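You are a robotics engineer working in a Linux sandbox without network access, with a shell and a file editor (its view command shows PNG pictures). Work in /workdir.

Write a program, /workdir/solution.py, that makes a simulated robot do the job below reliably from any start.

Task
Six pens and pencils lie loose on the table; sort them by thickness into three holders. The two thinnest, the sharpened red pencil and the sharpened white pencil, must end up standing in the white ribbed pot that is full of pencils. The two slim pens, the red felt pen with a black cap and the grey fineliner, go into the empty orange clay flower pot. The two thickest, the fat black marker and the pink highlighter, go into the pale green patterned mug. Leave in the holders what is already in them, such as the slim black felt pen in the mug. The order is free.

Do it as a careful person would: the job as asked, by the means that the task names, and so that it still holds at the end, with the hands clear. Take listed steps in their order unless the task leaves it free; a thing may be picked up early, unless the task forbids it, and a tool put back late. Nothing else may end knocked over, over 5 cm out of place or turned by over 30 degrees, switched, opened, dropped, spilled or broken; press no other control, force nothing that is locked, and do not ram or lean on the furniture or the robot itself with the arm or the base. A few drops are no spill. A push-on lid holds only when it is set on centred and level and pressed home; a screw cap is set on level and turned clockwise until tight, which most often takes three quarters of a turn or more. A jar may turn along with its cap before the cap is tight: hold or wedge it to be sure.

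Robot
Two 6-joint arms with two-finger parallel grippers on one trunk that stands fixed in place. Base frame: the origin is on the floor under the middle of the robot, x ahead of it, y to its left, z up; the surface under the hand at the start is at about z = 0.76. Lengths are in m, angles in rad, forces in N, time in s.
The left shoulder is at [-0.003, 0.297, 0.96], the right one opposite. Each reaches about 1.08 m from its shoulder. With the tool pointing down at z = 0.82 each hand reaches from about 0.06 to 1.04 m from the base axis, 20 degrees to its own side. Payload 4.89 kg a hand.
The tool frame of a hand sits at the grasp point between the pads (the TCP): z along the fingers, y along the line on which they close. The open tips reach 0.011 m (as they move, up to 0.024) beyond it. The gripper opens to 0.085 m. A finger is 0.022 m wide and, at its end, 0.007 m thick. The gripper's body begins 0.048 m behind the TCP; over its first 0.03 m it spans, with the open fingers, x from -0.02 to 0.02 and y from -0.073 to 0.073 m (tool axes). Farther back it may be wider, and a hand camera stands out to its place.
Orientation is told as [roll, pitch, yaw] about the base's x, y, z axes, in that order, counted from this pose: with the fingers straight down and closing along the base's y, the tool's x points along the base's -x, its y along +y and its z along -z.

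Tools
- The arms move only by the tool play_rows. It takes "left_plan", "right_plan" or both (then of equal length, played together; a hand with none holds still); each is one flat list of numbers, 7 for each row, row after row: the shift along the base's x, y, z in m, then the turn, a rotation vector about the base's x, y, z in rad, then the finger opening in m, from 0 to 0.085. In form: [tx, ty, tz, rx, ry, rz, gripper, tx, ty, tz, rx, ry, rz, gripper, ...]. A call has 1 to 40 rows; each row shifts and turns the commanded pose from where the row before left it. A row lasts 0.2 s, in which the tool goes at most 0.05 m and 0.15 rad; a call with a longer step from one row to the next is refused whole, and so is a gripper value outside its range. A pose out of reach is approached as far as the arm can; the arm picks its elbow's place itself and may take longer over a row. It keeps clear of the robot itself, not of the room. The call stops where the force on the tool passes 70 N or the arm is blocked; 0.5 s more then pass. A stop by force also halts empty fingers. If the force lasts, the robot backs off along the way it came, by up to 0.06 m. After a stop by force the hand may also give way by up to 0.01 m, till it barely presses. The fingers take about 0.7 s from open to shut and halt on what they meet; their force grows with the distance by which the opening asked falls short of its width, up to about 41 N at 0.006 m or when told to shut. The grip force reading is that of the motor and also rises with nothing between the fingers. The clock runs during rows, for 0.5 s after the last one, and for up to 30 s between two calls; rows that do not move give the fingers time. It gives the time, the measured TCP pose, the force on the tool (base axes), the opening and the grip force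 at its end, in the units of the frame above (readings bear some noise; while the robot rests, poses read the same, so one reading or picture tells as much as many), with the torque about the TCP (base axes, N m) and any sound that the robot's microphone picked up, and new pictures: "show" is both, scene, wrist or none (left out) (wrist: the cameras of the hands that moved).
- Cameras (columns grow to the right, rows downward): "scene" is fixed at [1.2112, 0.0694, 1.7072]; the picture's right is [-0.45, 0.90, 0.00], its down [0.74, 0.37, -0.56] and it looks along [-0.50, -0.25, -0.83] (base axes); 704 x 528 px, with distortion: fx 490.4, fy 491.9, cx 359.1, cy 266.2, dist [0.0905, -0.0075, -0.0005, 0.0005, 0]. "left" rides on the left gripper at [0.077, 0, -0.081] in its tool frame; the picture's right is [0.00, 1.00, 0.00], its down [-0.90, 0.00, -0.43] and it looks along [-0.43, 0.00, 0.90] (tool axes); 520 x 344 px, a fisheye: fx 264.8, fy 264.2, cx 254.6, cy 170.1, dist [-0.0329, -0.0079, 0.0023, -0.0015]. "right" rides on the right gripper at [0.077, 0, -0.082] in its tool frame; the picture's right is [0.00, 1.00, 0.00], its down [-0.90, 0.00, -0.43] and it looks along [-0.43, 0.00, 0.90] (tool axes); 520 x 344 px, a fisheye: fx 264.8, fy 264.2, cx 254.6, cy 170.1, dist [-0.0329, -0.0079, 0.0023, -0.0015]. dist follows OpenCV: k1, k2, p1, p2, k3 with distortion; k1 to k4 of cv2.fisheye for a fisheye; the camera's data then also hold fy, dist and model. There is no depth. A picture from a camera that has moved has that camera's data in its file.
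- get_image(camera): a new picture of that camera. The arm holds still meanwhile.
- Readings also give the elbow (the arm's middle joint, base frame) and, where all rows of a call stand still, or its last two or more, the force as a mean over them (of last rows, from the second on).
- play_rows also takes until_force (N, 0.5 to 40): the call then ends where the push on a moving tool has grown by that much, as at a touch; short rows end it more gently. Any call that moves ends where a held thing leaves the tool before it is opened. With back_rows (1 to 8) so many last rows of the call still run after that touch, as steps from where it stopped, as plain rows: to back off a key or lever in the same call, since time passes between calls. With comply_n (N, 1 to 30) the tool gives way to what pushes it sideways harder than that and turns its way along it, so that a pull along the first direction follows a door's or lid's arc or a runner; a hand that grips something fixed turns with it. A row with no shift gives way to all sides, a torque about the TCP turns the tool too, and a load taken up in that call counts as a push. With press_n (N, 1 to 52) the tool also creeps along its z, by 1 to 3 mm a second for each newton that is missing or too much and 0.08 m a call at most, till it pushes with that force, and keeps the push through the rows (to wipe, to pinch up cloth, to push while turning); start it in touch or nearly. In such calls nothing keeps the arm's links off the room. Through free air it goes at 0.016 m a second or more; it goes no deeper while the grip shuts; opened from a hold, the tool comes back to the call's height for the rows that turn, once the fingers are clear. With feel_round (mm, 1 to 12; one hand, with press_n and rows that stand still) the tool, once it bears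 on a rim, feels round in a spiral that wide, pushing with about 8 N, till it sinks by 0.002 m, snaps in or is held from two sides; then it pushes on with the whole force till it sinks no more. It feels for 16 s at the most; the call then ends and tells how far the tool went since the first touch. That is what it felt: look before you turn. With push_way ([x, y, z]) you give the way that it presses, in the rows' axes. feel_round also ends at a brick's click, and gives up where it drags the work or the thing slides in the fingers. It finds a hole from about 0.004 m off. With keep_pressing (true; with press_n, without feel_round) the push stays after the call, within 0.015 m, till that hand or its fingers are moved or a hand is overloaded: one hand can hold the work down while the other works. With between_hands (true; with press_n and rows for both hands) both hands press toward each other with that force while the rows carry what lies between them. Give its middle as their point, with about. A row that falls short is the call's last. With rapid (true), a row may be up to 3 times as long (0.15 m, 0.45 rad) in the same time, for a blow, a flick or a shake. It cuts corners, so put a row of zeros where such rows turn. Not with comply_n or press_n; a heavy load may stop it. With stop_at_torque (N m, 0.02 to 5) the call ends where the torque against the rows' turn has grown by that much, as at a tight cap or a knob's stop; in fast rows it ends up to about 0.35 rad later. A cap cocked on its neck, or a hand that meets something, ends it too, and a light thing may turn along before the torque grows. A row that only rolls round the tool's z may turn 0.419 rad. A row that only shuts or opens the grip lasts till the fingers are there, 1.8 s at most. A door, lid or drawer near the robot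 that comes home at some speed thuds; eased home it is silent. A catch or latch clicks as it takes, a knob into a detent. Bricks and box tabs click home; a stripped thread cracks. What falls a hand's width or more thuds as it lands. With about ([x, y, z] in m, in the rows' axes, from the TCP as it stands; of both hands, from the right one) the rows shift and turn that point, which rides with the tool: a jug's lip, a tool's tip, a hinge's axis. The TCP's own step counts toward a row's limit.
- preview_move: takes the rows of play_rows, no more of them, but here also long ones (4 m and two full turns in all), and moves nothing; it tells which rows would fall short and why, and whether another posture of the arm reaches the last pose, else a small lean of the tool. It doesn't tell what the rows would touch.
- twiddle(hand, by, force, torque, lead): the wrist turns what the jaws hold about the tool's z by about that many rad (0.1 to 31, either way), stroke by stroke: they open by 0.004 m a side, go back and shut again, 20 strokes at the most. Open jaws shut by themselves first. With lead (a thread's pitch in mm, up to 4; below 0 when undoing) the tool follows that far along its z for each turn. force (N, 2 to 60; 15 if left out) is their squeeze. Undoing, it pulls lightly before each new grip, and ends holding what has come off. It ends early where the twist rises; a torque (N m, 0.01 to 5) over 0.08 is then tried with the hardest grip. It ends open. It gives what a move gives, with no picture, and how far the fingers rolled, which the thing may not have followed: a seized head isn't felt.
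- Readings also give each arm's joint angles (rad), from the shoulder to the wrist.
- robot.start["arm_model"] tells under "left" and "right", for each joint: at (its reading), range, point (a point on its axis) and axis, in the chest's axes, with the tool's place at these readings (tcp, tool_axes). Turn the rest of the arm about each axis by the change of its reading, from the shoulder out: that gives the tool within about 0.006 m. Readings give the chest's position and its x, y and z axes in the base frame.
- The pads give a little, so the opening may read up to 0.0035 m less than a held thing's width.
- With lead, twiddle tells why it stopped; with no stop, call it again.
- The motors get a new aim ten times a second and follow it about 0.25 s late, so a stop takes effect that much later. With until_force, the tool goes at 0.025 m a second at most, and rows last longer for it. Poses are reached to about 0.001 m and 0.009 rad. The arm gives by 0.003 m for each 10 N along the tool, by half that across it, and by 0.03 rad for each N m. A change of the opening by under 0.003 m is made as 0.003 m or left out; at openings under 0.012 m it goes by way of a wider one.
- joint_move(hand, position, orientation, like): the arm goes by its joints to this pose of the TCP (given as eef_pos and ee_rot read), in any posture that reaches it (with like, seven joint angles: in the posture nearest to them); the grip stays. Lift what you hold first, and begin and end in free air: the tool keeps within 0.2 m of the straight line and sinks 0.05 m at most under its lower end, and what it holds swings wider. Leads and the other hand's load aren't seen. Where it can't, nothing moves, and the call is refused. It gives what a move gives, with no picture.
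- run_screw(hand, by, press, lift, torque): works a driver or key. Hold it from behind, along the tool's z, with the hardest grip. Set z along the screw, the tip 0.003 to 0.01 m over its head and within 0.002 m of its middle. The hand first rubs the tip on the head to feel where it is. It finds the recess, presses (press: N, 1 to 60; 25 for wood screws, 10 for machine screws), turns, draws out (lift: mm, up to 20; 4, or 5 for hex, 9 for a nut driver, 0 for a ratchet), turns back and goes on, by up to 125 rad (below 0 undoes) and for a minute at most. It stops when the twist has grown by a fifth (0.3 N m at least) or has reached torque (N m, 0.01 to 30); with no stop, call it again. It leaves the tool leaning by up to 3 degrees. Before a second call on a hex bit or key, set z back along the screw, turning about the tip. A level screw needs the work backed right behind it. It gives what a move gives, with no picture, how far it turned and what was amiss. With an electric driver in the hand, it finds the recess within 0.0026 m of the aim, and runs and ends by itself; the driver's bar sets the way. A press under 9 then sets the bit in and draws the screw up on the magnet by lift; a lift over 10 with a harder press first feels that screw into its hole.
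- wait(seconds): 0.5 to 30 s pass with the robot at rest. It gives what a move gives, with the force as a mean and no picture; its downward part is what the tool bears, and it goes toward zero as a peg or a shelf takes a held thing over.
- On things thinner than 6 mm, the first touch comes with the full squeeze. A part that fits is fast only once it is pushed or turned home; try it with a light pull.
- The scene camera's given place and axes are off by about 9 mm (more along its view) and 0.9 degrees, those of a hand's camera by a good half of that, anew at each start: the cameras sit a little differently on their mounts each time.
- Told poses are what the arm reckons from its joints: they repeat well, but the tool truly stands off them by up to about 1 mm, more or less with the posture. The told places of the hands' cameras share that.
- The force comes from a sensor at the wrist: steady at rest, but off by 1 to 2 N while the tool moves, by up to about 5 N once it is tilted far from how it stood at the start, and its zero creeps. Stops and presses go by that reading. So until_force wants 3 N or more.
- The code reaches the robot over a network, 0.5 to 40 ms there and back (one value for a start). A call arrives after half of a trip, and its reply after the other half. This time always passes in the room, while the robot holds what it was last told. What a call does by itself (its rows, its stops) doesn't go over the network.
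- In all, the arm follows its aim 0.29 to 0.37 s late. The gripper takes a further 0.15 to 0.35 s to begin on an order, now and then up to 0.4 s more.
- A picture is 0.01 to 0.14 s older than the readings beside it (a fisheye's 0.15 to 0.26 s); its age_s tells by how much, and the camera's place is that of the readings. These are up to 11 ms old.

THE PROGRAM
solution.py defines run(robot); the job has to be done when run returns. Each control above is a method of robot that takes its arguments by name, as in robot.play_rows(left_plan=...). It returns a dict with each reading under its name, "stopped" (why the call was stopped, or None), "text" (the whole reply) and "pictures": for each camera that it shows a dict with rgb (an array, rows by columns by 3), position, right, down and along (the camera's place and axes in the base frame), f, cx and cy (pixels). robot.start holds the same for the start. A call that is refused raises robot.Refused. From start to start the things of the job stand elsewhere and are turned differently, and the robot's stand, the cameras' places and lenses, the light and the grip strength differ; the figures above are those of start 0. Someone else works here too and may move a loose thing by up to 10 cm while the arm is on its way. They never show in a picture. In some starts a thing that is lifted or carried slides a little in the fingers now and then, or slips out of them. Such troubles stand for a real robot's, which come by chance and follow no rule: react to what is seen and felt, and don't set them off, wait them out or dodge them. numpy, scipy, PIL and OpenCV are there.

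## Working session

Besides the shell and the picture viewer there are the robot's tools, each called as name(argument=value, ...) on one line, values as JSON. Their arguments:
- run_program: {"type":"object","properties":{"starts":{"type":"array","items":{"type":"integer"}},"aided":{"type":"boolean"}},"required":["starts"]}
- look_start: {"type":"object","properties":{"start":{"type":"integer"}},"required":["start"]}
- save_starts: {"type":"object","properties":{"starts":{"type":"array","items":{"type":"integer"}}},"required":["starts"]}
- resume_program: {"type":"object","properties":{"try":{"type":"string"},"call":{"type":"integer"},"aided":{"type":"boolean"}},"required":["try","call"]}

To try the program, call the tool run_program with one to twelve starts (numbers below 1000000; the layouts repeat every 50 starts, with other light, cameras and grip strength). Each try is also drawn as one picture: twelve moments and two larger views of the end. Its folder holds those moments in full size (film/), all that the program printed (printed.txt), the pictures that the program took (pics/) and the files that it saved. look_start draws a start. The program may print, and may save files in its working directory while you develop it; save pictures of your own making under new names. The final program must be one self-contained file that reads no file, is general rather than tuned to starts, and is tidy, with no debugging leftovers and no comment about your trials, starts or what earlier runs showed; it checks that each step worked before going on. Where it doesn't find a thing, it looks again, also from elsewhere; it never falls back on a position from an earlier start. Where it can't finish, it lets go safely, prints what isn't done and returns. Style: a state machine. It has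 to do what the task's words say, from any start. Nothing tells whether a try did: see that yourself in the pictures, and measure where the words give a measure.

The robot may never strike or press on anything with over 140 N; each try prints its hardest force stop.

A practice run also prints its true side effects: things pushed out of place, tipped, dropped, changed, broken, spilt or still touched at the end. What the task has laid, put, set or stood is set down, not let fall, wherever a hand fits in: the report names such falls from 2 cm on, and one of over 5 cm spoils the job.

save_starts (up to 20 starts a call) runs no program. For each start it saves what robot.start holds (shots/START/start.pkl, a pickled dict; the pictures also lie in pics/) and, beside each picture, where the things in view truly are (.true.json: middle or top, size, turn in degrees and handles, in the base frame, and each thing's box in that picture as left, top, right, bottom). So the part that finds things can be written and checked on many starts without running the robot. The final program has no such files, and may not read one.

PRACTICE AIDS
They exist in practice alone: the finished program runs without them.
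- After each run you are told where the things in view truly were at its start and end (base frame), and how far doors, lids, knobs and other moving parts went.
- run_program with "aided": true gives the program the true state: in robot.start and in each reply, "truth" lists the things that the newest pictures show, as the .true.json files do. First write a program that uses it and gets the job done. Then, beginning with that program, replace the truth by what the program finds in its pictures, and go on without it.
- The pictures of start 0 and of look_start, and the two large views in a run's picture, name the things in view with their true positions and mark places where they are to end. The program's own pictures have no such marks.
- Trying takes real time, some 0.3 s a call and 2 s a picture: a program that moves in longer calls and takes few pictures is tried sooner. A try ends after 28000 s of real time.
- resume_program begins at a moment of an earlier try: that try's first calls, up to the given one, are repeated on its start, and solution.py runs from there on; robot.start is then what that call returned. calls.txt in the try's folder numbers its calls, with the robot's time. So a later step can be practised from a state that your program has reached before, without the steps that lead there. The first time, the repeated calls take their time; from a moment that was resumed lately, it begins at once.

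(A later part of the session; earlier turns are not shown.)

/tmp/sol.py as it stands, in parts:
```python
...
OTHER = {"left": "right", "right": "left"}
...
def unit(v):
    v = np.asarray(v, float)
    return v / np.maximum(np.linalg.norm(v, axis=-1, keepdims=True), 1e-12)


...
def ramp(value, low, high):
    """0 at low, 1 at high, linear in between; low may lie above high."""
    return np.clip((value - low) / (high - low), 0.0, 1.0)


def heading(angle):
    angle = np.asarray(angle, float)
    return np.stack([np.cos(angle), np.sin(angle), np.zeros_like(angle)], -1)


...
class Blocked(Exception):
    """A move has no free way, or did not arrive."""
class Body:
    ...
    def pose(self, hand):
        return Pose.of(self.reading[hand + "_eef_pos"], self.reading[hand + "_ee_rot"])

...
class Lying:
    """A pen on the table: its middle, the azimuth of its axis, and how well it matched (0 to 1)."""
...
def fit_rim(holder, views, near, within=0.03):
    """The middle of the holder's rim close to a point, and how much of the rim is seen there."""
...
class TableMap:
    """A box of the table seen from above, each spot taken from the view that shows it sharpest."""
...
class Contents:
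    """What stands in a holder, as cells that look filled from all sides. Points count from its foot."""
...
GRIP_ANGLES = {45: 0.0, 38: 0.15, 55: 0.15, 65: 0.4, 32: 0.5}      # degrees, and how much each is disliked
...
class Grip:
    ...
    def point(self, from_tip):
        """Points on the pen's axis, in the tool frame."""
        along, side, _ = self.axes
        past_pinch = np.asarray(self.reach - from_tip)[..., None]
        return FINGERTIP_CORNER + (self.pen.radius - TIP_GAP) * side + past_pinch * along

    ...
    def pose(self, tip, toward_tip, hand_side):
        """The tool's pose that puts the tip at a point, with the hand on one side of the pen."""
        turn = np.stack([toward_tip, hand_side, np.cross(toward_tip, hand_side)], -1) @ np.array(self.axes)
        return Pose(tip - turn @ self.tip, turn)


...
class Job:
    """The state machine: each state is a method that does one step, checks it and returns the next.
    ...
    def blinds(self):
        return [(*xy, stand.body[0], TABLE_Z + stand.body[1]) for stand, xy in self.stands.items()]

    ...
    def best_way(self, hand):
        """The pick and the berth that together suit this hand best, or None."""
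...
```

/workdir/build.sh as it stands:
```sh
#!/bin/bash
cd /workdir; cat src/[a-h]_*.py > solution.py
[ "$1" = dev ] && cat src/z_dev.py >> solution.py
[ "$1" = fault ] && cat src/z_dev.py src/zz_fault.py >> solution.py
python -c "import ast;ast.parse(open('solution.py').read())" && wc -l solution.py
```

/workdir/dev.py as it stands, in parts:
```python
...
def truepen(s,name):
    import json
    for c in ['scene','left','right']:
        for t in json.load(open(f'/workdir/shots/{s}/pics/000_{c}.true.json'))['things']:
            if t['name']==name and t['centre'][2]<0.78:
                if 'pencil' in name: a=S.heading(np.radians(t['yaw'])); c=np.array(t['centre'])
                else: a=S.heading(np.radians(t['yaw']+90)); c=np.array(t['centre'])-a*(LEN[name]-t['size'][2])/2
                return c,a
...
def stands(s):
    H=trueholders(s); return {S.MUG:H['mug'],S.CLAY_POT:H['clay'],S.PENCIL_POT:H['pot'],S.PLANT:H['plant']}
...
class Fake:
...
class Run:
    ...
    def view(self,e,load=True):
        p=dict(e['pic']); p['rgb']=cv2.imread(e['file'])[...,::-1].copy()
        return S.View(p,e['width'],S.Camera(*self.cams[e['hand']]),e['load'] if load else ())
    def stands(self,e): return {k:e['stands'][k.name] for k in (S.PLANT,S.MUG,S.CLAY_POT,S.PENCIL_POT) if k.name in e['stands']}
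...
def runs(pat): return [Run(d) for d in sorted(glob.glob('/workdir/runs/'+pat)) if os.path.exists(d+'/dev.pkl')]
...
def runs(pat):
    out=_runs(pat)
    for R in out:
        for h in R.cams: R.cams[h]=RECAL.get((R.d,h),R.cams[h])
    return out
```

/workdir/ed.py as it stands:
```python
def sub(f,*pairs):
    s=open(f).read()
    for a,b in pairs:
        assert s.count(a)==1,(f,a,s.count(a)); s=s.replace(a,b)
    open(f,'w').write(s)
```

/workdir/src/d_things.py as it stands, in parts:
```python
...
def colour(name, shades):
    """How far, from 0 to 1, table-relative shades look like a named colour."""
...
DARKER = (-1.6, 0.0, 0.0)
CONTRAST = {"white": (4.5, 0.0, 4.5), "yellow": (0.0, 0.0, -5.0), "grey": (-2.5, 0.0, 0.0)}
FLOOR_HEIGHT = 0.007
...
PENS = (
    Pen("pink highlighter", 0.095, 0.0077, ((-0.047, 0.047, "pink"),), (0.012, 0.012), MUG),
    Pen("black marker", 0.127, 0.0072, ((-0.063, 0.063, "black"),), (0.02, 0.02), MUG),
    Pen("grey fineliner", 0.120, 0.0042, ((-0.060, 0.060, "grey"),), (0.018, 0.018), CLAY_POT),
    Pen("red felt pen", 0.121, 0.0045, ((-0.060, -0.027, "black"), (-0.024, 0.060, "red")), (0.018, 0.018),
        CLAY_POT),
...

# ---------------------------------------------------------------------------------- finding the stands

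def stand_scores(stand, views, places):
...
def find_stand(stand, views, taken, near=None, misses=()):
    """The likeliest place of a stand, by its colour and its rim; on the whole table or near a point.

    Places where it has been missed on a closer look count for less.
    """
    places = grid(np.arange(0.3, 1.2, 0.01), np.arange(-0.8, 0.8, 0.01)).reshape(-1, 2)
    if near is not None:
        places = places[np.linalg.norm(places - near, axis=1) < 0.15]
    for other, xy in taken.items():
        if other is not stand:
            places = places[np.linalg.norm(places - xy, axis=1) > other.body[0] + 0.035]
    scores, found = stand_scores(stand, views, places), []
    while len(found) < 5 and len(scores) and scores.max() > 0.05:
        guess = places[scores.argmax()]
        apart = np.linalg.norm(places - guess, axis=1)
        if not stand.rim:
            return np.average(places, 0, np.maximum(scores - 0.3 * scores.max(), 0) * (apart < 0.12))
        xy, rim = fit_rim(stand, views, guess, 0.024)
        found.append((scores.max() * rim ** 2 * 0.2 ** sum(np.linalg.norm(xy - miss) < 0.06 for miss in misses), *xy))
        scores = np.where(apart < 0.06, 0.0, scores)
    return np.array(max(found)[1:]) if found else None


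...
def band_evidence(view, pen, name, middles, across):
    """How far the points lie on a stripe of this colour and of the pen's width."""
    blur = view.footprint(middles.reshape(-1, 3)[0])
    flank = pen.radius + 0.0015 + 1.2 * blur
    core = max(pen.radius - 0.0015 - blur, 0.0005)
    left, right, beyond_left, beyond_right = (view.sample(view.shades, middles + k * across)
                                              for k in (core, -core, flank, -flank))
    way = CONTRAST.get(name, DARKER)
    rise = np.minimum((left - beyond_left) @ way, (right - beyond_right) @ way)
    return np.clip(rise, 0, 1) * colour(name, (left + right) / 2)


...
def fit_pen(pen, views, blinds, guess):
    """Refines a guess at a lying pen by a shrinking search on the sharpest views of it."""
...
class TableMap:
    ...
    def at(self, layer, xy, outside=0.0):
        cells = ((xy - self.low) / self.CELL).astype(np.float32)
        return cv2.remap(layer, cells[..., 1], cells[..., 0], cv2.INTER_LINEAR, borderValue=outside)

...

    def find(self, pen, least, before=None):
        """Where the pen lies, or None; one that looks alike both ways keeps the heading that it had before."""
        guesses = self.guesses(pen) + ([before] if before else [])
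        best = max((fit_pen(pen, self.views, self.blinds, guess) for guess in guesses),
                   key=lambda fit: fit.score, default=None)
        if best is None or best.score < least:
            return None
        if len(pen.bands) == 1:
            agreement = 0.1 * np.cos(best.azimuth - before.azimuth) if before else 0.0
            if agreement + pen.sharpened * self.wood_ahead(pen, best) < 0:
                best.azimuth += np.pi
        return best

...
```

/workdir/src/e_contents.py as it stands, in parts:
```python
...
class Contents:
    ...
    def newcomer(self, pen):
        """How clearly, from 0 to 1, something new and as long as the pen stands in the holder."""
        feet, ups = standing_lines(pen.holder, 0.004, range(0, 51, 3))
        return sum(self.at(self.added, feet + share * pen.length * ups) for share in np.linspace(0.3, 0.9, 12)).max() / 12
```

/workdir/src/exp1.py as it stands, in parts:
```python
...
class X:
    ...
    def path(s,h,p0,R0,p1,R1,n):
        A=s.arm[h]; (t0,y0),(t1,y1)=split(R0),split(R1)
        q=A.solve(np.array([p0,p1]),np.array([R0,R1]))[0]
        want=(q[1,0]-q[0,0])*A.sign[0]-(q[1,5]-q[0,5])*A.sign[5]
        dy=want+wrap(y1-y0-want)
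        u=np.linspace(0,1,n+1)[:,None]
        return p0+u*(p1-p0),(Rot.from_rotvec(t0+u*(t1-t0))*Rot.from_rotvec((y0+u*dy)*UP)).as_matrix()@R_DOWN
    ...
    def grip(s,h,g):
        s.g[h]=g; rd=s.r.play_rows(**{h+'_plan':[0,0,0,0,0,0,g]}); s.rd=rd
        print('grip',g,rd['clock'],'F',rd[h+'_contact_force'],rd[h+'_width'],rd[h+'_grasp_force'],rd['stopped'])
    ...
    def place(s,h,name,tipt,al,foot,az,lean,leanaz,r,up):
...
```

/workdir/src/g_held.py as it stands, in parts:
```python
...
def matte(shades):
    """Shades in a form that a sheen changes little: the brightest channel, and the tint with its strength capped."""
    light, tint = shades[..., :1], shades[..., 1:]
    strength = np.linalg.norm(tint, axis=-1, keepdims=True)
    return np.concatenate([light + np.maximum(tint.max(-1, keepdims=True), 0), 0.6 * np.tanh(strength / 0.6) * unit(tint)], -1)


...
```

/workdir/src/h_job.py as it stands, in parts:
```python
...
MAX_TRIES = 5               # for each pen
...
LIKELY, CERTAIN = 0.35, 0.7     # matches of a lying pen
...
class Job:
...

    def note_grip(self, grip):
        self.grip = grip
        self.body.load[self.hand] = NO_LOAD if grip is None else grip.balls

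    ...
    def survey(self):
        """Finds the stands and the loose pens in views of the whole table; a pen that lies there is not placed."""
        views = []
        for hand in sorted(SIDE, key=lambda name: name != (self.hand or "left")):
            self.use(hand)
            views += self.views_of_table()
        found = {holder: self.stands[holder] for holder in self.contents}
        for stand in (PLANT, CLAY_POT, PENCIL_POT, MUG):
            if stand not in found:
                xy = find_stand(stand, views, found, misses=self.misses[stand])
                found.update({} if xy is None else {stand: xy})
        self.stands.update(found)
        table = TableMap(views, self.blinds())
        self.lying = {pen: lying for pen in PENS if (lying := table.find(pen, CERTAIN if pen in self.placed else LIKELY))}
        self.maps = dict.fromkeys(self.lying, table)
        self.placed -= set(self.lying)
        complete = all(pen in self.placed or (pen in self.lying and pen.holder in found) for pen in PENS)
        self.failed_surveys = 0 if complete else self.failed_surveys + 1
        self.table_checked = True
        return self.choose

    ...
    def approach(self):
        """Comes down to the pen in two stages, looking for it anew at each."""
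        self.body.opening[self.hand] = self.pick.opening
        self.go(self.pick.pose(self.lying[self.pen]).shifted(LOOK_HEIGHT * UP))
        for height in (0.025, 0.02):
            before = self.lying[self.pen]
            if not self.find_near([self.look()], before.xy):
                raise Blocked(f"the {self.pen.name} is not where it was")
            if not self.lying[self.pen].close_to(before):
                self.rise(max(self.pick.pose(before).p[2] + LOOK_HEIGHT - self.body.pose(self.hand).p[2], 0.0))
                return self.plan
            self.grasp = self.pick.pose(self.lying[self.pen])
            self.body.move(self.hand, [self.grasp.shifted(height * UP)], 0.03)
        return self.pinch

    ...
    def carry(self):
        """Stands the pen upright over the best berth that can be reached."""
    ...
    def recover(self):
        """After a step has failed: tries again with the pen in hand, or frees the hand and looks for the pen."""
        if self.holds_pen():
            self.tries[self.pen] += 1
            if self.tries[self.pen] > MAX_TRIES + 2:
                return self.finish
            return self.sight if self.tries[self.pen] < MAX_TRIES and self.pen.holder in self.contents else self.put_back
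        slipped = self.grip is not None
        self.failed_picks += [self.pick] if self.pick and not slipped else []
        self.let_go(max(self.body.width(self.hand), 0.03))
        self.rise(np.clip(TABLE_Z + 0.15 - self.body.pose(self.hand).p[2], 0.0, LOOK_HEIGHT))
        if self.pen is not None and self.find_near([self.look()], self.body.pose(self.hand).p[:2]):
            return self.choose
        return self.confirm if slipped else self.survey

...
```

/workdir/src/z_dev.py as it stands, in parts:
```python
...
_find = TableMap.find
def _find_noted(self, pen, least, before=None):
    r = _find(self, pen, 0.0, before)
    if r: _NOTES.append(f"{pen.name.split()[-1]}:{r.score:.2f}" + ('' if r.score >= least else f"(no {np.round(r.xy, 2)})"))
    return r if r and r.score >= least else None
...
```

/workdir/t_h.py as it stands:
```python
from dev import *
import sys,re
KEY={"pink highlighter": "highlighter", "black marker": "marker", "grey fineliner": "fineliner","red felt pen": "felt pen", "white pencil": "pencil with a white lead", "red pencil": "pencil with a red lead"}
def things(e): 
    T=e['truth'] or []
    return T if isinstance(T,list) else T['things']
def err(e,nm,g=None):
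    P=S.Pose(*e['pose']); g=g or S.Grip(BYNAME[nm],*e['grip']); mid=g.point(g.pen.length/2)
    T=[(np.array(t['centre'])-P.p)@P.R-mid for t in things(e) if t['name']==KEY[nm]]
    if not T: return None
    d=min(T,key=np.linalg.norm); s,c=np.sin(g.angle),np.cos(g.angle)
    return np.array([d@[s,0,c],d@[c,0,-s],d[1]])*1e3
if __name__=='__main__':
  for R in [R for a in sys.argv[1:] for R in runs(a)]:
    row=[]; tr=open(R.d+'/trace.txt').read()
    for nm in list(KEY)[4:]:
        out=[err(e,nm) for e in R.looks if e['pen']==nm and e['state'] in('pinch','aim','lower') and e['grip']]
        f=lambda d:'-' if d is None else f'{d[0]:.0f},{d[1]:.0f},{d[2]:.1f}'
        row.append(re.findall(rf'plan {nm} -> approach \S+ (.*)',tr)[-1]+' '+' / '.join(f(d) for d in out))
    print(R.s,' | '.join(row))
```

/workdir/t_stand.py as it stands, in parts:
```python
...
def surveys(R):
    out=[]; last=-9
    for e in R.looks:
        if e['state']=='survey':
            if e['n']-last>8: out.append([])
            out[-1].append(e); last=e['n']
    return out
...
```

```bash
cd /workdir; python3 - <<'E'
from ed import sub
sub('src/d_things.py',
('CONTRAST = {"white": (4.5, 0.0, 4.5),','CONTRAST = {"white": (2.5, -8.0, 8.0),'),
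('''    return np.clip(rise, 0, 1) * colour(name, (left + right) / 2)
''','''    table_beside = ramp(np.minimum(beyond_left[..., 0], beyond_right[..., 0]), -1.2, -0.85)
    whole, *halves = (colour(name, shades) for shades in ((left + right) / 2, left, right))
    despite_sheen = (whole + np.max([whole, *halves], 0)) / 2
    return np.clip(rise, 0, 1) * table_beside * despite_sheen
'''),
('''# ---------------------------------------------------------------------------------- finding the stands
''','''def times_missed(xy, misses):
    """How often a closer look has shown that a thing is not near this place."""
    return sum(np.linalg.norm(xy - miss) < 0.06 for miss in misses)


# ---------------------------------------------------------------------------------- finding the stands
'''),
('''    """The likeliest place of a stand, by its colour and its rim; on the whole table or near a point.

    Places where it has been missed on a closer look count for less.
    """
''','''    """The likeliest place of a stand, by its colour and its rim; on the whole table or near a point."""
'''),
('0.2 ** sum(np.linalg.norm(xy - miss) < 0.06 for miss in misses), *xy))','0.2 ** times_missed(xy, misses), *xy))'),
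('''    def find(self, pen, least, before=None):''','''    def find(self, pen, least, before=None, misses=()):'''),
('''        best = max((fit_pen(pen, self.views, self.blinds, guess) for guess in guesses),
                   key=lambda fit: fit.score, default=None)
''','''        fits = [fit_pen(pen, self.views, self.blinds, guess) for guess in guesses]
        for fit in fits:
            fit.score *= 0.65 ** times_missed(fit.xy, misses)
        best = max(fits, key=lambda fit: fit.score, default=None)
'''))
sub('src/z_dev.py',('def _find_noted(self, pen, least, before=None):\n    r = _find(self, pen, 0.0, before)','def _find_noted(self, pen, least, before=None, misses=()):\n    r = _find(self, pen, 0.0, before, misses)'))
sub('src/h_job.py',
('''        self.lying = {pen: lying for pen in PENS if (lying := table.find(pen, CERTAIN if pen in self.placed else LIKELY))}
''','''        sought = {pen: table.find(pen, CERTAIN if pen in self.placed else LIKELY, misses=self.misses[pen])
                  for pen in PENS}
        self.lying = {pen: lying for pen, lying in sought.items() if lying}
'''),
('''                raise Blocked(f"the {self.pen.name} is not where it was")''','''                self.misses[self.pen].append(before.xy)
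                raise Blocked(f"the {self.pen.name} is not where it was")'''),
('''            return self.sight if self.tries[self.pen] < MAX_TRIES and self.pen.holder in self.contents else self.put_back
        slipped = self.grip is not None
        self.failed_picks += [self.pick] if self.pick and not slipped else []
''','''            hopeful = self.tries[self.pen] < MAX_TRIES and self.pen.holder in self.contents
            return self.sight if hopeful else self.put_back
        slipped_in = self.grip is not None and self.tip_is_over_holder()
        if self.pick and self.grip is None:
            self.failed_picks.append(self.pick)
'''),
('return self.confirm if slipped else self.survey','return self.confirm if slipped_in else self.survey'),
('''    def note_grip(self, grip):''','''    def tip_is_over_holder(self):
        tip = self.body.pose(self.hand).carry(self.grip.tip[None])[0]
        return np.linalg.norm(tip[:2] - self.stands[self.pen.holder]) < self.pen.holder.outer

    def note_grip(self, grip):'''))
sub('src/g_held.py',('''    return np.concatenate([light + np.maximum(tint.max(-1, keepdims=True), 0), 0.6 * np.tanh(strength / 0.6) * unit(tint)], -1)
''','''    brightest = light + np.maximum(tint.max(-1, keepdims=True), 0)
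    return np.concatenate([brightest, 0.6 * np.tanh(strength / 0.6) * unit(tint)], -1)
'''))
sub('src/e_contents.py',('''        return sum(self.at(self.added, feet + share * pen.length * ups) for share in np.linspace(0.3, 0.9, 12)).max() / 12
''','''        heights = np.linspace(0.3, 0.9, 12) * pen.length
        return sum(self.at(self.added, feet + height * ups) for height in heights).max() / len(heights)
'''))
E
cat t_mv.py; cat t_plan.py | head -40; grep -h "neither" runs/01[45]*/printed.txt | sort | uniq -c
```

```text
from t_h import *
import json
n=0
for R in [R for a in sys.argv[1:] for R in runs(a)]:
    first={}; out=[]; n+=1
    picked={KEY[e['pen']]:e['n'] for e in R.looks[::-1] if e['state']=='pinch'}
    for c in ['scene','left','right']:
        f=f'/workdir/shots/{R.s%50}/pics/000_{c}.true.json'
        for t in json.load(open(f))['things']:
            if 'centre' in t and t['centre'][2]<0.815: first.setdefault(t['name'],np.array(t['centre']))
    for c in R.calls:
        for t in things(c):
            nm=t['name']
            if nm in first and 'centre' in t and c['n']<picked.get(nm,1e9)-4 and t['centre'][2]<0.815 and 'cap' not in nm:
                d=np.linalg.norm(t['centre']-first[nm])
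                if 0.012<d<0.13 : out.append(f"{nm} {d*1e3:.0f}mm@{c['n']}"); first[nm]=np.array(t['centre'])
    if out: print(R.s,out[:6])
print(n)
from dev import *
for f in LOGS:
    s=num(f); st=stands(s); B=S.Body(Fake(s)); V=views(f,lambda e:e['tag'] in('start','survey')); M=S.TableMap(V,blinds(st))
    print('start',s,end='')
    for k,h,hand,pens in [('mug',S.MUG,'right',(2,))]:
        C=views(f,lambda e:e['tag']==k); xy,_=S.fit_rim(h,C,st[h]); K=S.Contents(h,xy,C)
        for i in pens:
            t=time.time(); pen=S.PENS[i]; ly=M.find(pen)[0]; picks=S.plan_picks(B,hand,pen,ly,M,columns(st)); lines=S.free_lines(pen,K); t1=time.time()-t
            best=None; seen={}
            for c,p in picks:
                if best and c+lines[2][0]>best[0]: break
                if p.grip not in seen: seen[p.grip]=S.plan_berths(B,hand,p.grip,xy,K,lines,columns(st,h))
                b=seen[p.grip]
                if b and (best is None or c+b[0].cost<best[0]): best=(c+b[0].cost,c,p,b[0])
            if best is None: print('  ',pen.name,'NONE',len(picks)); continue
            _,c,p,b=best; foot=b.pose.carry(p.grip.tip[None])[0][:2]-xy; side=-b.pose.R[:,2]
            az=lambda v: np.degrees(np.arctan2(v[1],v[0]))
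            print(f'   {pen.name:17s} {t1:.1f}/{time.time()-t:.1f}s pick {c:.2f} a{np.degrees(p.grip.angle):.0f} e{p.end} sk{p.skew} | line0 {lines[2][0]:.2f} berth {b.cost:.2f} foot r{np.hypot(*foot)*1e3:.0f} az{az(foot):.0f} lean {np.degrees(np.arccos(b.up[2])):.0f} az{az(b.up):.0f} hand az{az(side):.0f} tilt {np.degrees(np.arccos(side[2])):.0f}')
            cen,rad,sl=B.balls(hand,S.Pose.stack([b.pose]),S.release_opening(pen),S.NO_LOAD); off=cen[0]-S.on_table(xy)
            w=h.wall_gap(off)-rad; g=K.at(K.distance,off)-rad; nb=len(S.hand_balls(.02))
            room=B.clearance(hand,S.Pose.stack([b.pose,b.raised(b.depth)]),columns(st,h),S.release_opening(pen),S.NO_LOAD)
            k=np.argmin(np.linalg.norm(lines[0][:,:2]-foot,axis=1)+np.linalg.norm(lines[1]-b.up,axis=1))
            print('        wall %.1f'%(w.min()*1e3),S.hand_balls(S.release_opening(pen))[min(w.argmin(),nb-1)],'touch %.1f'%(g[:nb].min()*1e3),'room',room,'slack %.2f'%sl[0],'line %.2f'%lines[2][k],xy)
      4 Trouble in plan: neither hand can take the black marker to the mug
      4 Trouble in plan: neither hand can take the pink highlighter to the mug
      4 Trouble in plan: neither hand can take the red felt pen to the clay pot
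```

```bash
cd /workdir; cat > t_feas.py <<'E'
from t_pen2 import *
from multiprocessing import Pool
def job(d):
    R=runs(d)[0]; J=S.Job(Fake(R.s%50)); st=stands(R.s%50); J.stands=dict(st); rng=np.random.default_rng(R.s)
    M=S.TableMap([R.view(e) for e in surveys(R)[0]],blinds(st)); out=[]
    for pen in S.PENS:
        h=pen.holder
        if h not in J.contents:
            L=[e for e in R.looks if e['state']=='choose' and e['pen']==pen.name]; V=[R.view(e) for e in L]
            J.stands[h]=S.fit_rim(h,V,st[h],.01)[0]; J.contents[h]=S.Contents(h,J.stands[h],V)
        c,a=truepen(R.s%50,KEY[pen.name]); J.pen=pen; J.maps[pen]=M; k=0
        while k<int(os.environ.get('N',8)):
            if os.environ.get('NEAR'): xy=st[h]+rng.uniform(.05,.16)*S.heading(rng.uniform(0,7))[:2]; az=rng.uniform(0,7)
            else: xy=c[:2]+rng.uniform(.05,.1)*S.heading(rng.uniform(0,7))[:2]; az=np.arctan2(a[1],a[0])+rng.uniform(-.5,.5)+np.pi*(not pen.sharpened)*rng.integers(2)
            P=xy+np.linspace(-.5,.5,9)[:,None]*pen.length*S.heading(az)[:2]
            if any(np.linalg.norm(P-x,axis=1).min()<s.body[0]+.008 for s,x in st.items()): continue
            k+=1; J.lying[pen]=S.Lying(xy,az,1.); res=[]
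            for extra in ({},{78:0.8}):
                S.GRIP_ANGLES.pop(78,None); S.GRIP_ANGLES.update(extra)
                first='left' if st[h][1]>.05 else 'right'
                w=J.best_way(first) or J.best_way(S.OTHER[first]); res.append(w is not None)
                if w: break
            gap=min((np.linalg.norm(P-x,axis=1).min()-s.body[0],s.name) for s,x in st.items())
            out.append((R.s,pen.name,res,xy.round(2),round(np.degrees(az)%360),round(gap[0],3),gap[1]))
    return out
if __name__=='__main__':
    D=[os.path.basename(R.d) for a in sys.argv[1:] for R in runs(a)]
    with Pool(2) as p: res=sum(p.map(job,D),[])
    print(len(res),'ok',sum(r[2][0] for r in res),'with extra',sum(r[2][-1] for r in res))
    for r in res:
        if not r[2][0]: print(r)
E
time python3 t_feas.py '013*' 2>&1 | tail -30
```

```text
288 ok 286 with extra 286
(5035, 'white pencil', [False, False], array([0.19, 0.29]), 281, np.float64(0.599), 'white ribbed pot')
(5035, 'white pencil', [False, False], array([0.21, 0.35]), 288, np.float64(0.564), 'white ribbed pot')
real	3m33.716s
user	6m19.238s
sys	0m7.036s
```

```bash
cd /workdir; time NEAR=1 N=4 python3 t_feas.py '013*' 2>&1 | sed 's/np.float64//;s/array//' | tail -40
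```

```text
(8038, 'pink highlighter', [False, False], ([ 0.86, -0.12]), 309, (0.02), 'mug')
(8038, 'pink highlighter', [False, False], ([ 0.87, -0.12]), 10, (0.015), 'mug')
(8038, 'pink highlighter', [False, False], ([ 1.06, -0.06]), 73, (0.059), 'mug')
(8038, 'black marker', [False, False], ([ 1.01, -0.2 ]), 208, (0.01), 'mug')
(8038, 'black marker', [False, False], ([ 1.  , -0.02]), 52, (0.042), 'potted plant')
(8038, 'black marker', [False, False], ([ 0.97, -0.26]), 138, (0.019), 'mug')
(8038, 'black marker', [False, False], ([ 1.05, -0.08]), 350, (0.054), 'mug')
(8038, 'grey fineliner', [False, False], ([ 0.8, -0.2]), 56, (0.027), 'clay pot')
(8038, 'white pencil', [False, False], ([1.  , 0.34]), 268, (0.09), 'white ribbed pot')
(8038, 'white pencil', [False, False], ([0.98, 0.33]), 1, (0.022), 'white ribbed pot')
(8038, 'white pencil', [False, False], ([1.  , 0.25]), 332, (0.032), 'white ribbed pot')
(8038, 'red pencil', [False, False], ([0.92, 0.21]), 32, (0.028), 'potted plant')
(8038, 'red pencil', [False, False], ([0.96, 0.28]), 133, (0.019), 'white ribbed pot')
(8038, 'red pencil', [False, False], ([0.85, 0.14]), 30, (0.01), 'potted plant')
(9, 'pink highlighter', [False, False], ([ 0.94, -0.22]), 7, (0.087), 'mug')
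(9, 'pink highlighter', [False, False], ([ 1.05, -0.07]), 11, (0.051), 'mug')
(9, 'pink highlighter', [False, False], ([ 1.01, -0.01]), 36, (0.043), 'mug')
(9, 'pink highlighter', [False, False], ([ 1.05, -0.07]), 284, (0.1), 'mug')
(9, 'black marker', [False, False], ([ 1.01, -0.07]), 36, (0.014), 'mug')
(9, 'black marker', [False, False], ([ 1.02, -0.02]), 13, (0.032), 'mug')
(9, 'black marker', [False, True], ([ 0.84, -0.19]), 107, (0.042), 'mug')
(9, 'grey fineliner', [False, False], ([ 0.85, -0.22]), 290, (0.037), 'clay pot')
(9, 'grey fineliner', [False, False], ([ 0.98, -0.35]), 151, (0.039), 'clay pot')
(9, 'red felt pen', [False, False], ([ 0.84, -0.45]), 163, (0.037), 'clay pot')
(9, 'white pencil', [False, False], ([0.97, 0.37]), 314, (0.057), 'white ribbed pot')
(9, 'white pencil', [False, False], ([0.97, 0.29]), 125, (0.026), 'white ribbed pot')
(9, 'red pencil', [False, False], ([0.89, 0.28]), 207, (0.018), 'white ribbed pot')
(9, 'red pencil', [False, False], ([0.77, 0.26]), 287, (0.025), 'potted plant')
(9, 'red pencil', [False, False], ([0.95, 0.46]), 22, (0.035), 'white ribbed pot')
(9039, 'pink highlighter', [False, False], ([ 0.91, -0.12]), 69, (0.012), 'mug')
(9039, 'black marker', [False, False], ([ 0.92, -0.21]), 40, (0.058), 'mug')
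(9039, 'black marker', [False, False], ([ 0.93, -0.18]), 236, (0.043), 'mug')
(9039, 'grey fineliner', [False, True], ([ 0.86, -0.49]), 5, (0.019), 'clay pot')
(9039, 'grey fineliner', [False, False], ([ 0.78, -0.5 ]), 13, (0.011), 'clay pot')
(9039, 'red felt pen', [False, False], ([ 0.91, -0.45]), 194, (0.041), 'clay pot')
(9039, 'red felt pen', [False, False], ([ 0.84, -0.51]), 357, (0.018), 'clay pot')
(9039, 'white pencil', [False, False], ([0.92, 0.3 ]), 84, (0.019), 'white ribbed pot')
(9039, 'white pencil', [False, False], ([0.92, 0.16]), 173, (0.025), 'potted plant')
(9039, 'red pencil', [False, False], ([0.76, 0.2 ]), 263, (0.025), 'white ribbed pot')
(9039, 'red pencil', [False, True], ([0.82, 0.43]), 34, (0.078), 'white ribbed pot')
real	1m22.378s
user	2m29.523s
sys	0m2.148s
```

```bash
cd /workdir; ./build.sh dev; cat t_fin.py
```

```text
1631 solution.py
from t_h import *
for R in [R for a in sys.argv[1:] for R in runs(a)]:
    H=trueholders(R.s%50); row=[]
    for nm,k in KEY.items():
        pen=BYNAME[nm]; o=H[{'mug':'mug','clay pot':'clay','white ribbed pot':'pot'}[pen.holder.name]]
        fin=[t for c in R.calls if c['truth'] for t in things(c) if t['name']==k]
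        if not fin: row.append('-'); continue
        c=(np.array(fin[-1]['centre'])-S.on_table(o))*1e3
        row.append(f"{nm.split()[-1][:4]} r{np.hypot(*c[:2]):.0f} z{c[2]:.0f}")
    print(R.s,' | '.join(row))
```

run_program(starts=[14003,15004,16005,17006,18007])

```text
start 14003: the program ran to its end; ended at 408 s after 229 calls; force stops 0; side effects: none; picture: runs/016_start14003/film.png
truly, at the start (base frame, m): pencil with a red lead middle [0.663, 0.159, 0.764], turned 38.0 degrees; pencil pot top [0.849, 0.288, 0.767], turned -90.0 degrees; round wooden stand middle [0.885, 0.047, 0.787], turned -90.0 degrees; pencil with a white lead middle [0.403, 0.121, 0.763], turned -42.0 degrees; marker middle [0.414, -0.2, 0.767], turned -90.0 degrees; mug with a seedling pattern middle [0.99, -0.149, 0.809], turned -178.0 degrees; highlighter middle [0.394, -0.33, 0.768], turned -90.0 degrees; felt pen middle [0.405, 0.05, 0.765], turned -90.0 degrees; new clay pot middle [0.662, -0.321, 0.81], turned 55.0 degrees; fineliner middle [0.335, -0.07, 0.764], turned -90.0 degrees; mount board card middle [0.515, -0.31, 0.761], turned -87.0 degrees; front left viola flower middle [0.829, 0.051, 0.978], turned -90.0 degrees; lowest front viola flower middle [0.818, 0.031, 0.958], turned -90.0 degrees; ink pad lid middle [0.505, -0.433, 0.762], turned to 180.0 degrees (shut 0.0, open 180.0); highlighter cap middle [0.359, -0.33, 0.768], turned -90.0 degrees; high middle viola flower middle [0.862, 0.03, 1.011], turned -90.0 degrees
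truly, at the end (base frame, m): pencil with a red lead middle [0.853, 0.335, 0.845], turned -93.0 degrees; pencil pot top [0.849, 0.288, 0.767], turned -90.0 degrees; round wooden stand middle [0.885, 0.047, 0.787], turned -90.0 degrees; pencil with a white lead middle [0.861, 0.327, 0.828], turned -94.0 degrees; marker middle [1.011, -0.164, 0.844], turned -16.0 degrees; mug with a seedling pattern middle [0.99, -0.149, 0.809], turned -178.0 degrees; highlighter middle [1.016, -0.137, 0.81], turned -50.0 degrees; felt pen middle [0.678, -0.295, 0.831], turned -30.0 degrees; new clay pot middle [0.662, -0.321, 0.81], turned 55.0 degrees; fineliner middle [0.638, -0.308, 0.828], turned 59.0 degrees; rubber mallet middle [0.32, -0.541, 0.779], turned -90.0 degrees; claw hammer middle [0.351, 0.775, 0.773], turned -90.0 degrees; rubber stamp middle [0.5, -0.6, 0.799], turned -90.0 degrees; ink pad middle [0.505, -0.507, 0.766], turned 0.0 degrees; ink pad lid middle [0.505, -0.433, 0.762], turned to 180.0 degrees (shut 0.0, open 180.0); twig plant label middle [0.613, 0.597, 0.766], turned -158.0 degrees
truly, parts that move: ink pad lid turns from 0 (shut) to 180 (open) degrees: 180 at the start, 180 to 180 on the way, 180 at the end; front left nail slides from 0 (shut) to 20 (open) mm: 0 at the start, 0 to 0 on the way, 0 at the end; back left nail slides from 0 (shut) to 20 (open) mm: 0 at the start, 0 to 0 on the way, 0 at the end
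states 65 tries [1, 1, 1, 1, 1, 1]

start 15004: the program ran to its end; ended at 391 s after 220 calls; force stops 0; side effects: none; picture: runs/016_start15004/film.png
truly, at the start (base frame, m): pencil with a red lead middle [0.458, 0.218, 0.764], turned -102.0 degrees; pencil pot top [0.849, 0.288, 0.767], turned -90.0 degrees; round wooden stand middle [0.885, 0.047, 0.787], turned -90.0 degrees; pencil with a white lead middle [0.38, 0.325, 0.763], turned 95.0 degrees; marker middle [0.414, -0.2, 0.767], turned -90.0 degrees; mug with a seedling pattern middle [0.808, -0.159, 0.809], turned 23.0 degrees; highlighter middle [0.394, -0.33, 0.768], turned -90.0 degrees; felt pen middle [0.405, 0.05, 0.765], turned -90.0 degrees; new clay pot middle [0.757, -0.327, 0.81], turned 47.0 degrees; fineliner middle [0.335, -0.07, 0.764], turned -90.0 degrees; felt pen cap middle [0.756, -0.168, 0.861], turned -102.0 degrees; front left viola flower middle [0.829, 0.051, 0.978], turned -90.0 degrees; mount board card middle [0.515, -0.31, 0.761], turned -87.0 degrees; lowest front viola flower middle [0.818, 0.031, 0.958], turned -90.0 degrees; high middle viola flower middle [0.862, 0.03, 1.011], turned -90.0 degrees; ink pad lid middle [0.505, -0.433, 0.762], turned to 180.0 degrees (shut 0.0, open 180.0)
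truly, at the end (base frame, m): pencil with a red lead middle [0.854, 0.331, 0.853], turned 73.0 degrees; pencil pot top [0.849, 0.288, 0.767], turned -90.0 degrees; round wooden stand middle [0.885, 0.047, 0.787], turned -90.0 degrees; pencil with a white lead middle [0.859, 0.33, 0.831], turned 96.0 degrees; marker middle [0.785, -0.137, 0.844], turned 32.0 degrees; mug with a seedling pattern middle [0.808, -0.159, 0.809], turned 23.0 degrees; highlighter middle [0.811, -0.152, 0.826], turned -58.0 degrees; felt pen middle [0.779, -0.304, 0.831], turned -43.0 degrees; new clay pot middle [0.757, -0.327, 0.81], turned 47.0 degrees; fineliner middle [0.73, -0.311, 0.83], turned 61.0 degrees; rubber mallet middle [0.32, -0.541, 0.779], turned -90.0 degrees; claw hammer middle [0.351, 0.775, 0.773], turned -90.0 degrees; rubber stamp middle [0.5, -0.6, 0.799], turned -90.0 degrees; ink pad middle [0.505, -0.507, 0.766], turned 0.0 degrees; ink pad lid middle [0.505, -0.433, 0.762], turned to 180.0 degrees (shut 0.0, open 180.0); twig plant label middle [0.613, 0.597, 0.766], turned -158.0 degrees
truly, parts that move: ink pad lid turns from 0 (shut) to 180 (open) degrees: 180 at the start, 180 to 180 on the way, 180 at the end
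states 65 tries [1, 1, 1, 1, 1, 1]

start 16005: the program ran to its end; ended at 382 s after 222 calls; force stops 0; side effects: none; picture: runs/016_start16005/film.png
truly, at the start (base frame, m): pencil with a red lead middle [0.594, 0.377, 0.764], turned 87.0 degrees; pencil pot top [0.849, 0.338, 0.767], turned -90.0 degrees; round wooden stand middle [0.885, 0.097, 0.787], turned -90.0 degrees; pencil with a white lead middle [0.408, 0.479, 0.763], turned 39.0 degrees; marker middle [0.414, -0.15, 0.767], turned -90.0 degrees; mug with a seedling pattern middle [0.915, -0.132, 0.809], turned -170.0 degrees; highlighter middle [0.394, -0.28, 0.768], turned -90.0 degrees; felt pen middle [0.405, 0.1, 0.765], turned -90.0 degrees; new clay pot middle [0.649, -0.304, 0.81], turned -157.0 degrees; fineliner middle [0.335, -0.02, 0.764], turned -90.0 degrees; mount board card middle [0.515, -0.26, 0.761], turned -87.0 degrees; right-hand viola flower middle [0.849, 0.042, 0.99], turned -90.0 degrees; marker cap middle [0.363, -0.15, 0.768], turned -90.0 degrees; lowest front viola flower middle [0.818, 0.081, 0.958], turned -90.0 degrees; front left viola flower middle [0.829, 0.102, 0.978], turned -90.0 degrees; scribbled paper sheet middle [0.569, 0.016, 0.76], its own corners [[0.489, 0.116, 0.76], [0.501, -0.093, 0.76], [0.649, -0.085, 0.76], [0.637, 0.125, 0.76]], 100% lying open
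truly, at the end (base frame, m): pencil with a red lead middle [0.854, 0.38, 0.853], turned 67.0 degrees; pencil pot top [0.849, 0.338, 0.767], turned -90.0 degrees; round wooden stand middle [0.885, 0.097, 0.787], turned -90.0 degrees; pencil with a white lead middle [0.858, 0.38, 0.831], turned 95.0 degrees; marker middle [0.915, -0.118, 0.844], turned -106.0 degrees; mug with a seedling pattern middle [0.915, -0.132, 0.809], turned -170.0 degrees; felt pen middle [0.62, -0.292, 0.831], turned 60.0 degrees; new clay pot middle [0.649, -0.304, 0.81], turned -157.0 degrees; fineliner middle [0.649, -0.332, 0.828], turned 180.0 degrees; rubber mallet middle [0.32, -0.491, 0.779], turned -90.0 degrees; rubber stamp middle [0.5, -0.55, 0.799], turned -90.0 degrees; claw hammer middle [0.351, 0.825, 0.773], turned -90.0 degrees; ink pad middle [0.505, -0.457, 0.766], turned 0.0 degrees; twig plant label middle [0.612, 0.648, 0.766], turned -158.0 degrees; ink pad lid middle [0.505, -0.383, 0.762], turned to 180.0 degrees (shut 0.0, open 180.0); shavings tray middle [0.55, -0.82, 0.79], turned -90.0 degrees
truly, parts that move: ink pad lid turns from 0 (shut) to 180 (open) degrees: 180 at the start, 180 to 180 on the way, 180 at the end; front left nail slides from 0 (shut) to 20 (open) mm: 0 at the start, 0 to 0 on the way, 0 at the end
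states 65 tries [1, 1, 1, 1, 1, 1]

start 17006: the program ran to its end; ended at 392 s after 220 calls; force stops 0; side effects: none; picture: runs/016_start17006/film.png
truly, at the start (base frame, m): pencil with a red lead middle [0.488, 0.167, 0.764], turned 18.0 degrees; pencil pot top [0.899, 0.238, 0.767], turned -90.0 degrees; round wooden stand middle [0.935, -0.003, 0.787], turned -90.0 degrees; pencil with a white lead middle [0.589, 0.318, 0.763], turned 63.0 degrees; marker middle [0.464, -0.25, 0.767], turned -90.0 degrees; mug with a seedling pattern middle [0.854, -0.23, 0.809], turned -55.0 degrees; highlighter middle [0.444, -0.38, 0.768], turned -90.0 degrees; felt pen middle [0.455, 0.0, 0.765], turned -90.0 degrees; new clay pot middle [0.73, -0.57, 0.81], turned -92.0 degrees; fineliner middle [0.385, -0.12, 0.764], turned -90.0 degrees; marker cap middle [0.413, -0.25, 0.768], turned -90.0 degrees; mount board card middle [0.565, -0.36, 0.761], turned -87.0 degrees; front left viola flower middle [0.879, 0.001, 0.978], turned -90.0 degrees; highlighter cap middle [0.409, -0.38, 0.768], turned -90.0 degrees; felt pen cap middle [0.407, 0.0, 0.765], turned -90.0 degrees; lowest front viola flower middle [0.868, -0.019, 0.958], turned -90.0 degrees
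truly, at the end (base frame, m): pencil with a red lead middle [0.917, 0.283, 0.846], turned 48.0 degrees; pencil pot top [0.899, 0.238, 0.767], turned -90.0 degrees; round wooden stand middle [0.935, -0.003, 0.787], turned -90.0 degrees; pencil with a white lead middle [0.917, 0.27, 0.825], turned 44.0 degrees; marker middle [0.819, -0.234, 0.844], turned -74.0 degrees; mug with a seedling pattern middle [0.854, -0.23, 0.809], turned -55.0 degrees; felt pen middle [0.715, -0.543, 0.831], turned 29.0 degrees; new clay pot middle [0.73, -0.57, 0.81], turned -92.0 degrees; fineliner middle [0.703, -0.586, 0.83], turned 121.0 degrees; rubber mallet middle [0.37, -0.591, 0.779], turned -90.0 degrees; claw hammer middle [0.401, 0.725, 0.773], turned -90.0 degrees; rubber stamp middle [0.55, -0.65, 0.799], turned -90.0 degrees; ink pad middle [0.555, -0.557, 0.766], turned 0.0 degrees; ink pad lid middle [0.555, -0.483, 0.762], turned to 180.0 degrees (shut 0.0, open 180.0)
truly, parts that move: ink pad lid turns from 0 (shut) to 180 (open) degrees: 180 at the start, 180 to 180 on the way, 180 at the end
states 65 tries [1, 1, 1, 1, 1, 1]

start 18007: the program ran to its end; ended at 375 s after 221 calls; force stops 0; side effects: none; picture: runs/016_start18007/film.png
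truly, at the start (base frame, m): pencil with a red lead middle [0.413, 0.256, 0.764], turned -82.0 degrees; pencil pot top [0.849, 0.288, 0.767], turned -90.0 degrees; round wooden stand middle [0.885, 0.047, 0.787], turned -90.0 degrees; pencil with a white lead middle [0.608, 0.339, 0.763], turned -178.0 degrees; marker middle [0.414, -0.2, 0.767], turned -90.0 degrees; mug with a seedling pattern middle [0.739, -0.157, 0.809], turned -104.0 degrees; highlighter middle [0.394, -0.33, 0.768], turned -90.0 degrees; felt pen middle [0.405, 0.05, 0.765], turned -90.0 degrees; new clay pot middle [0.686, -0.429, 0.81], turned 83.0 degrees; fineliner middle [0.335, -0.07, 0.764], turned -90.0 degrees; front left viola flower middle [0.829, 0.052, 0.978], turned -90.0 degrees; lowest front viola flower middle [0.818, 0.031, 0.958], turned -90.0 degrees; pencil with a black lead middle [0.812, 0.268, 0.834], turned 9.0 degrees; high middle viola flower middle [0.862, 0.03, 1.011], turned -90.0 degrees; pencil with a dark grey lead middle [0.814, 0.277, 0.825], turned 13.0 degrees; hb graphite pencil middle [0.825, 0.25, 0.839], turned -130.0 degrees
truly, at the end (base frame, m): pencil with a red lead middle [0.856, 0.336, 0.847], turned 84.0 degrees; pencil pot top [0.849, 0.288, 0.767], turned -90.0 degrees; round wooden stand middle [0.885, 0.047, 0.787], turned -90.0 degrees; pencil with a white lead middle [0.866, 0.328, 0.831], turned 74.0 degrees; marker middle [0.731, -0.141, 0.844], turned -121.0 degrees; mug with a seedling pattern middle [0.739, -0.157, 0.809], turned -104.0 degrees; highlighter middle [0.744, -0.161, 0.824], turned 179.0 degrees; felt pen middle [0.673, -0.457, 0.83], turned 164.0 degrees; new clay pot middle [0.686, -0.429, 0.81], turned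 83.0 degrees; fineliner middle [0.658, -0.413, 0.83], turned 46.0 degrees; rubber mallet middle [0.32, -0.541, 0.779], turned -90.0 degrees; claw hammer middle [0.351, 0.775, 0.773], turned -90.0 degrees; rubber stamp middle [0.5, -0.6, 0.799], turned -90.0 degrees; ink pad middle [0.505, -0.507, 0.766], turned 0.0 degrees; ink pad lid middle [0.505, -0.433, 0.762], turned to 180.0 degrees (shut 0.0, open 180.0); twig plant label middle [0.612, 0.598, 0.766], turned -158.0 degrees
truly, parts that move: ink pad lid turns from 0 (shut) to 180 (open) degrees: 180 at the start, 180 to 180 on the way, 180 at the end; front right nail slides from 0 (shut) to 20 (open) mm: 0 at the start, 0 to 0 on the way, 0 at the end
states 65 tries [1, 1, 1, 1, 1, 1]
```

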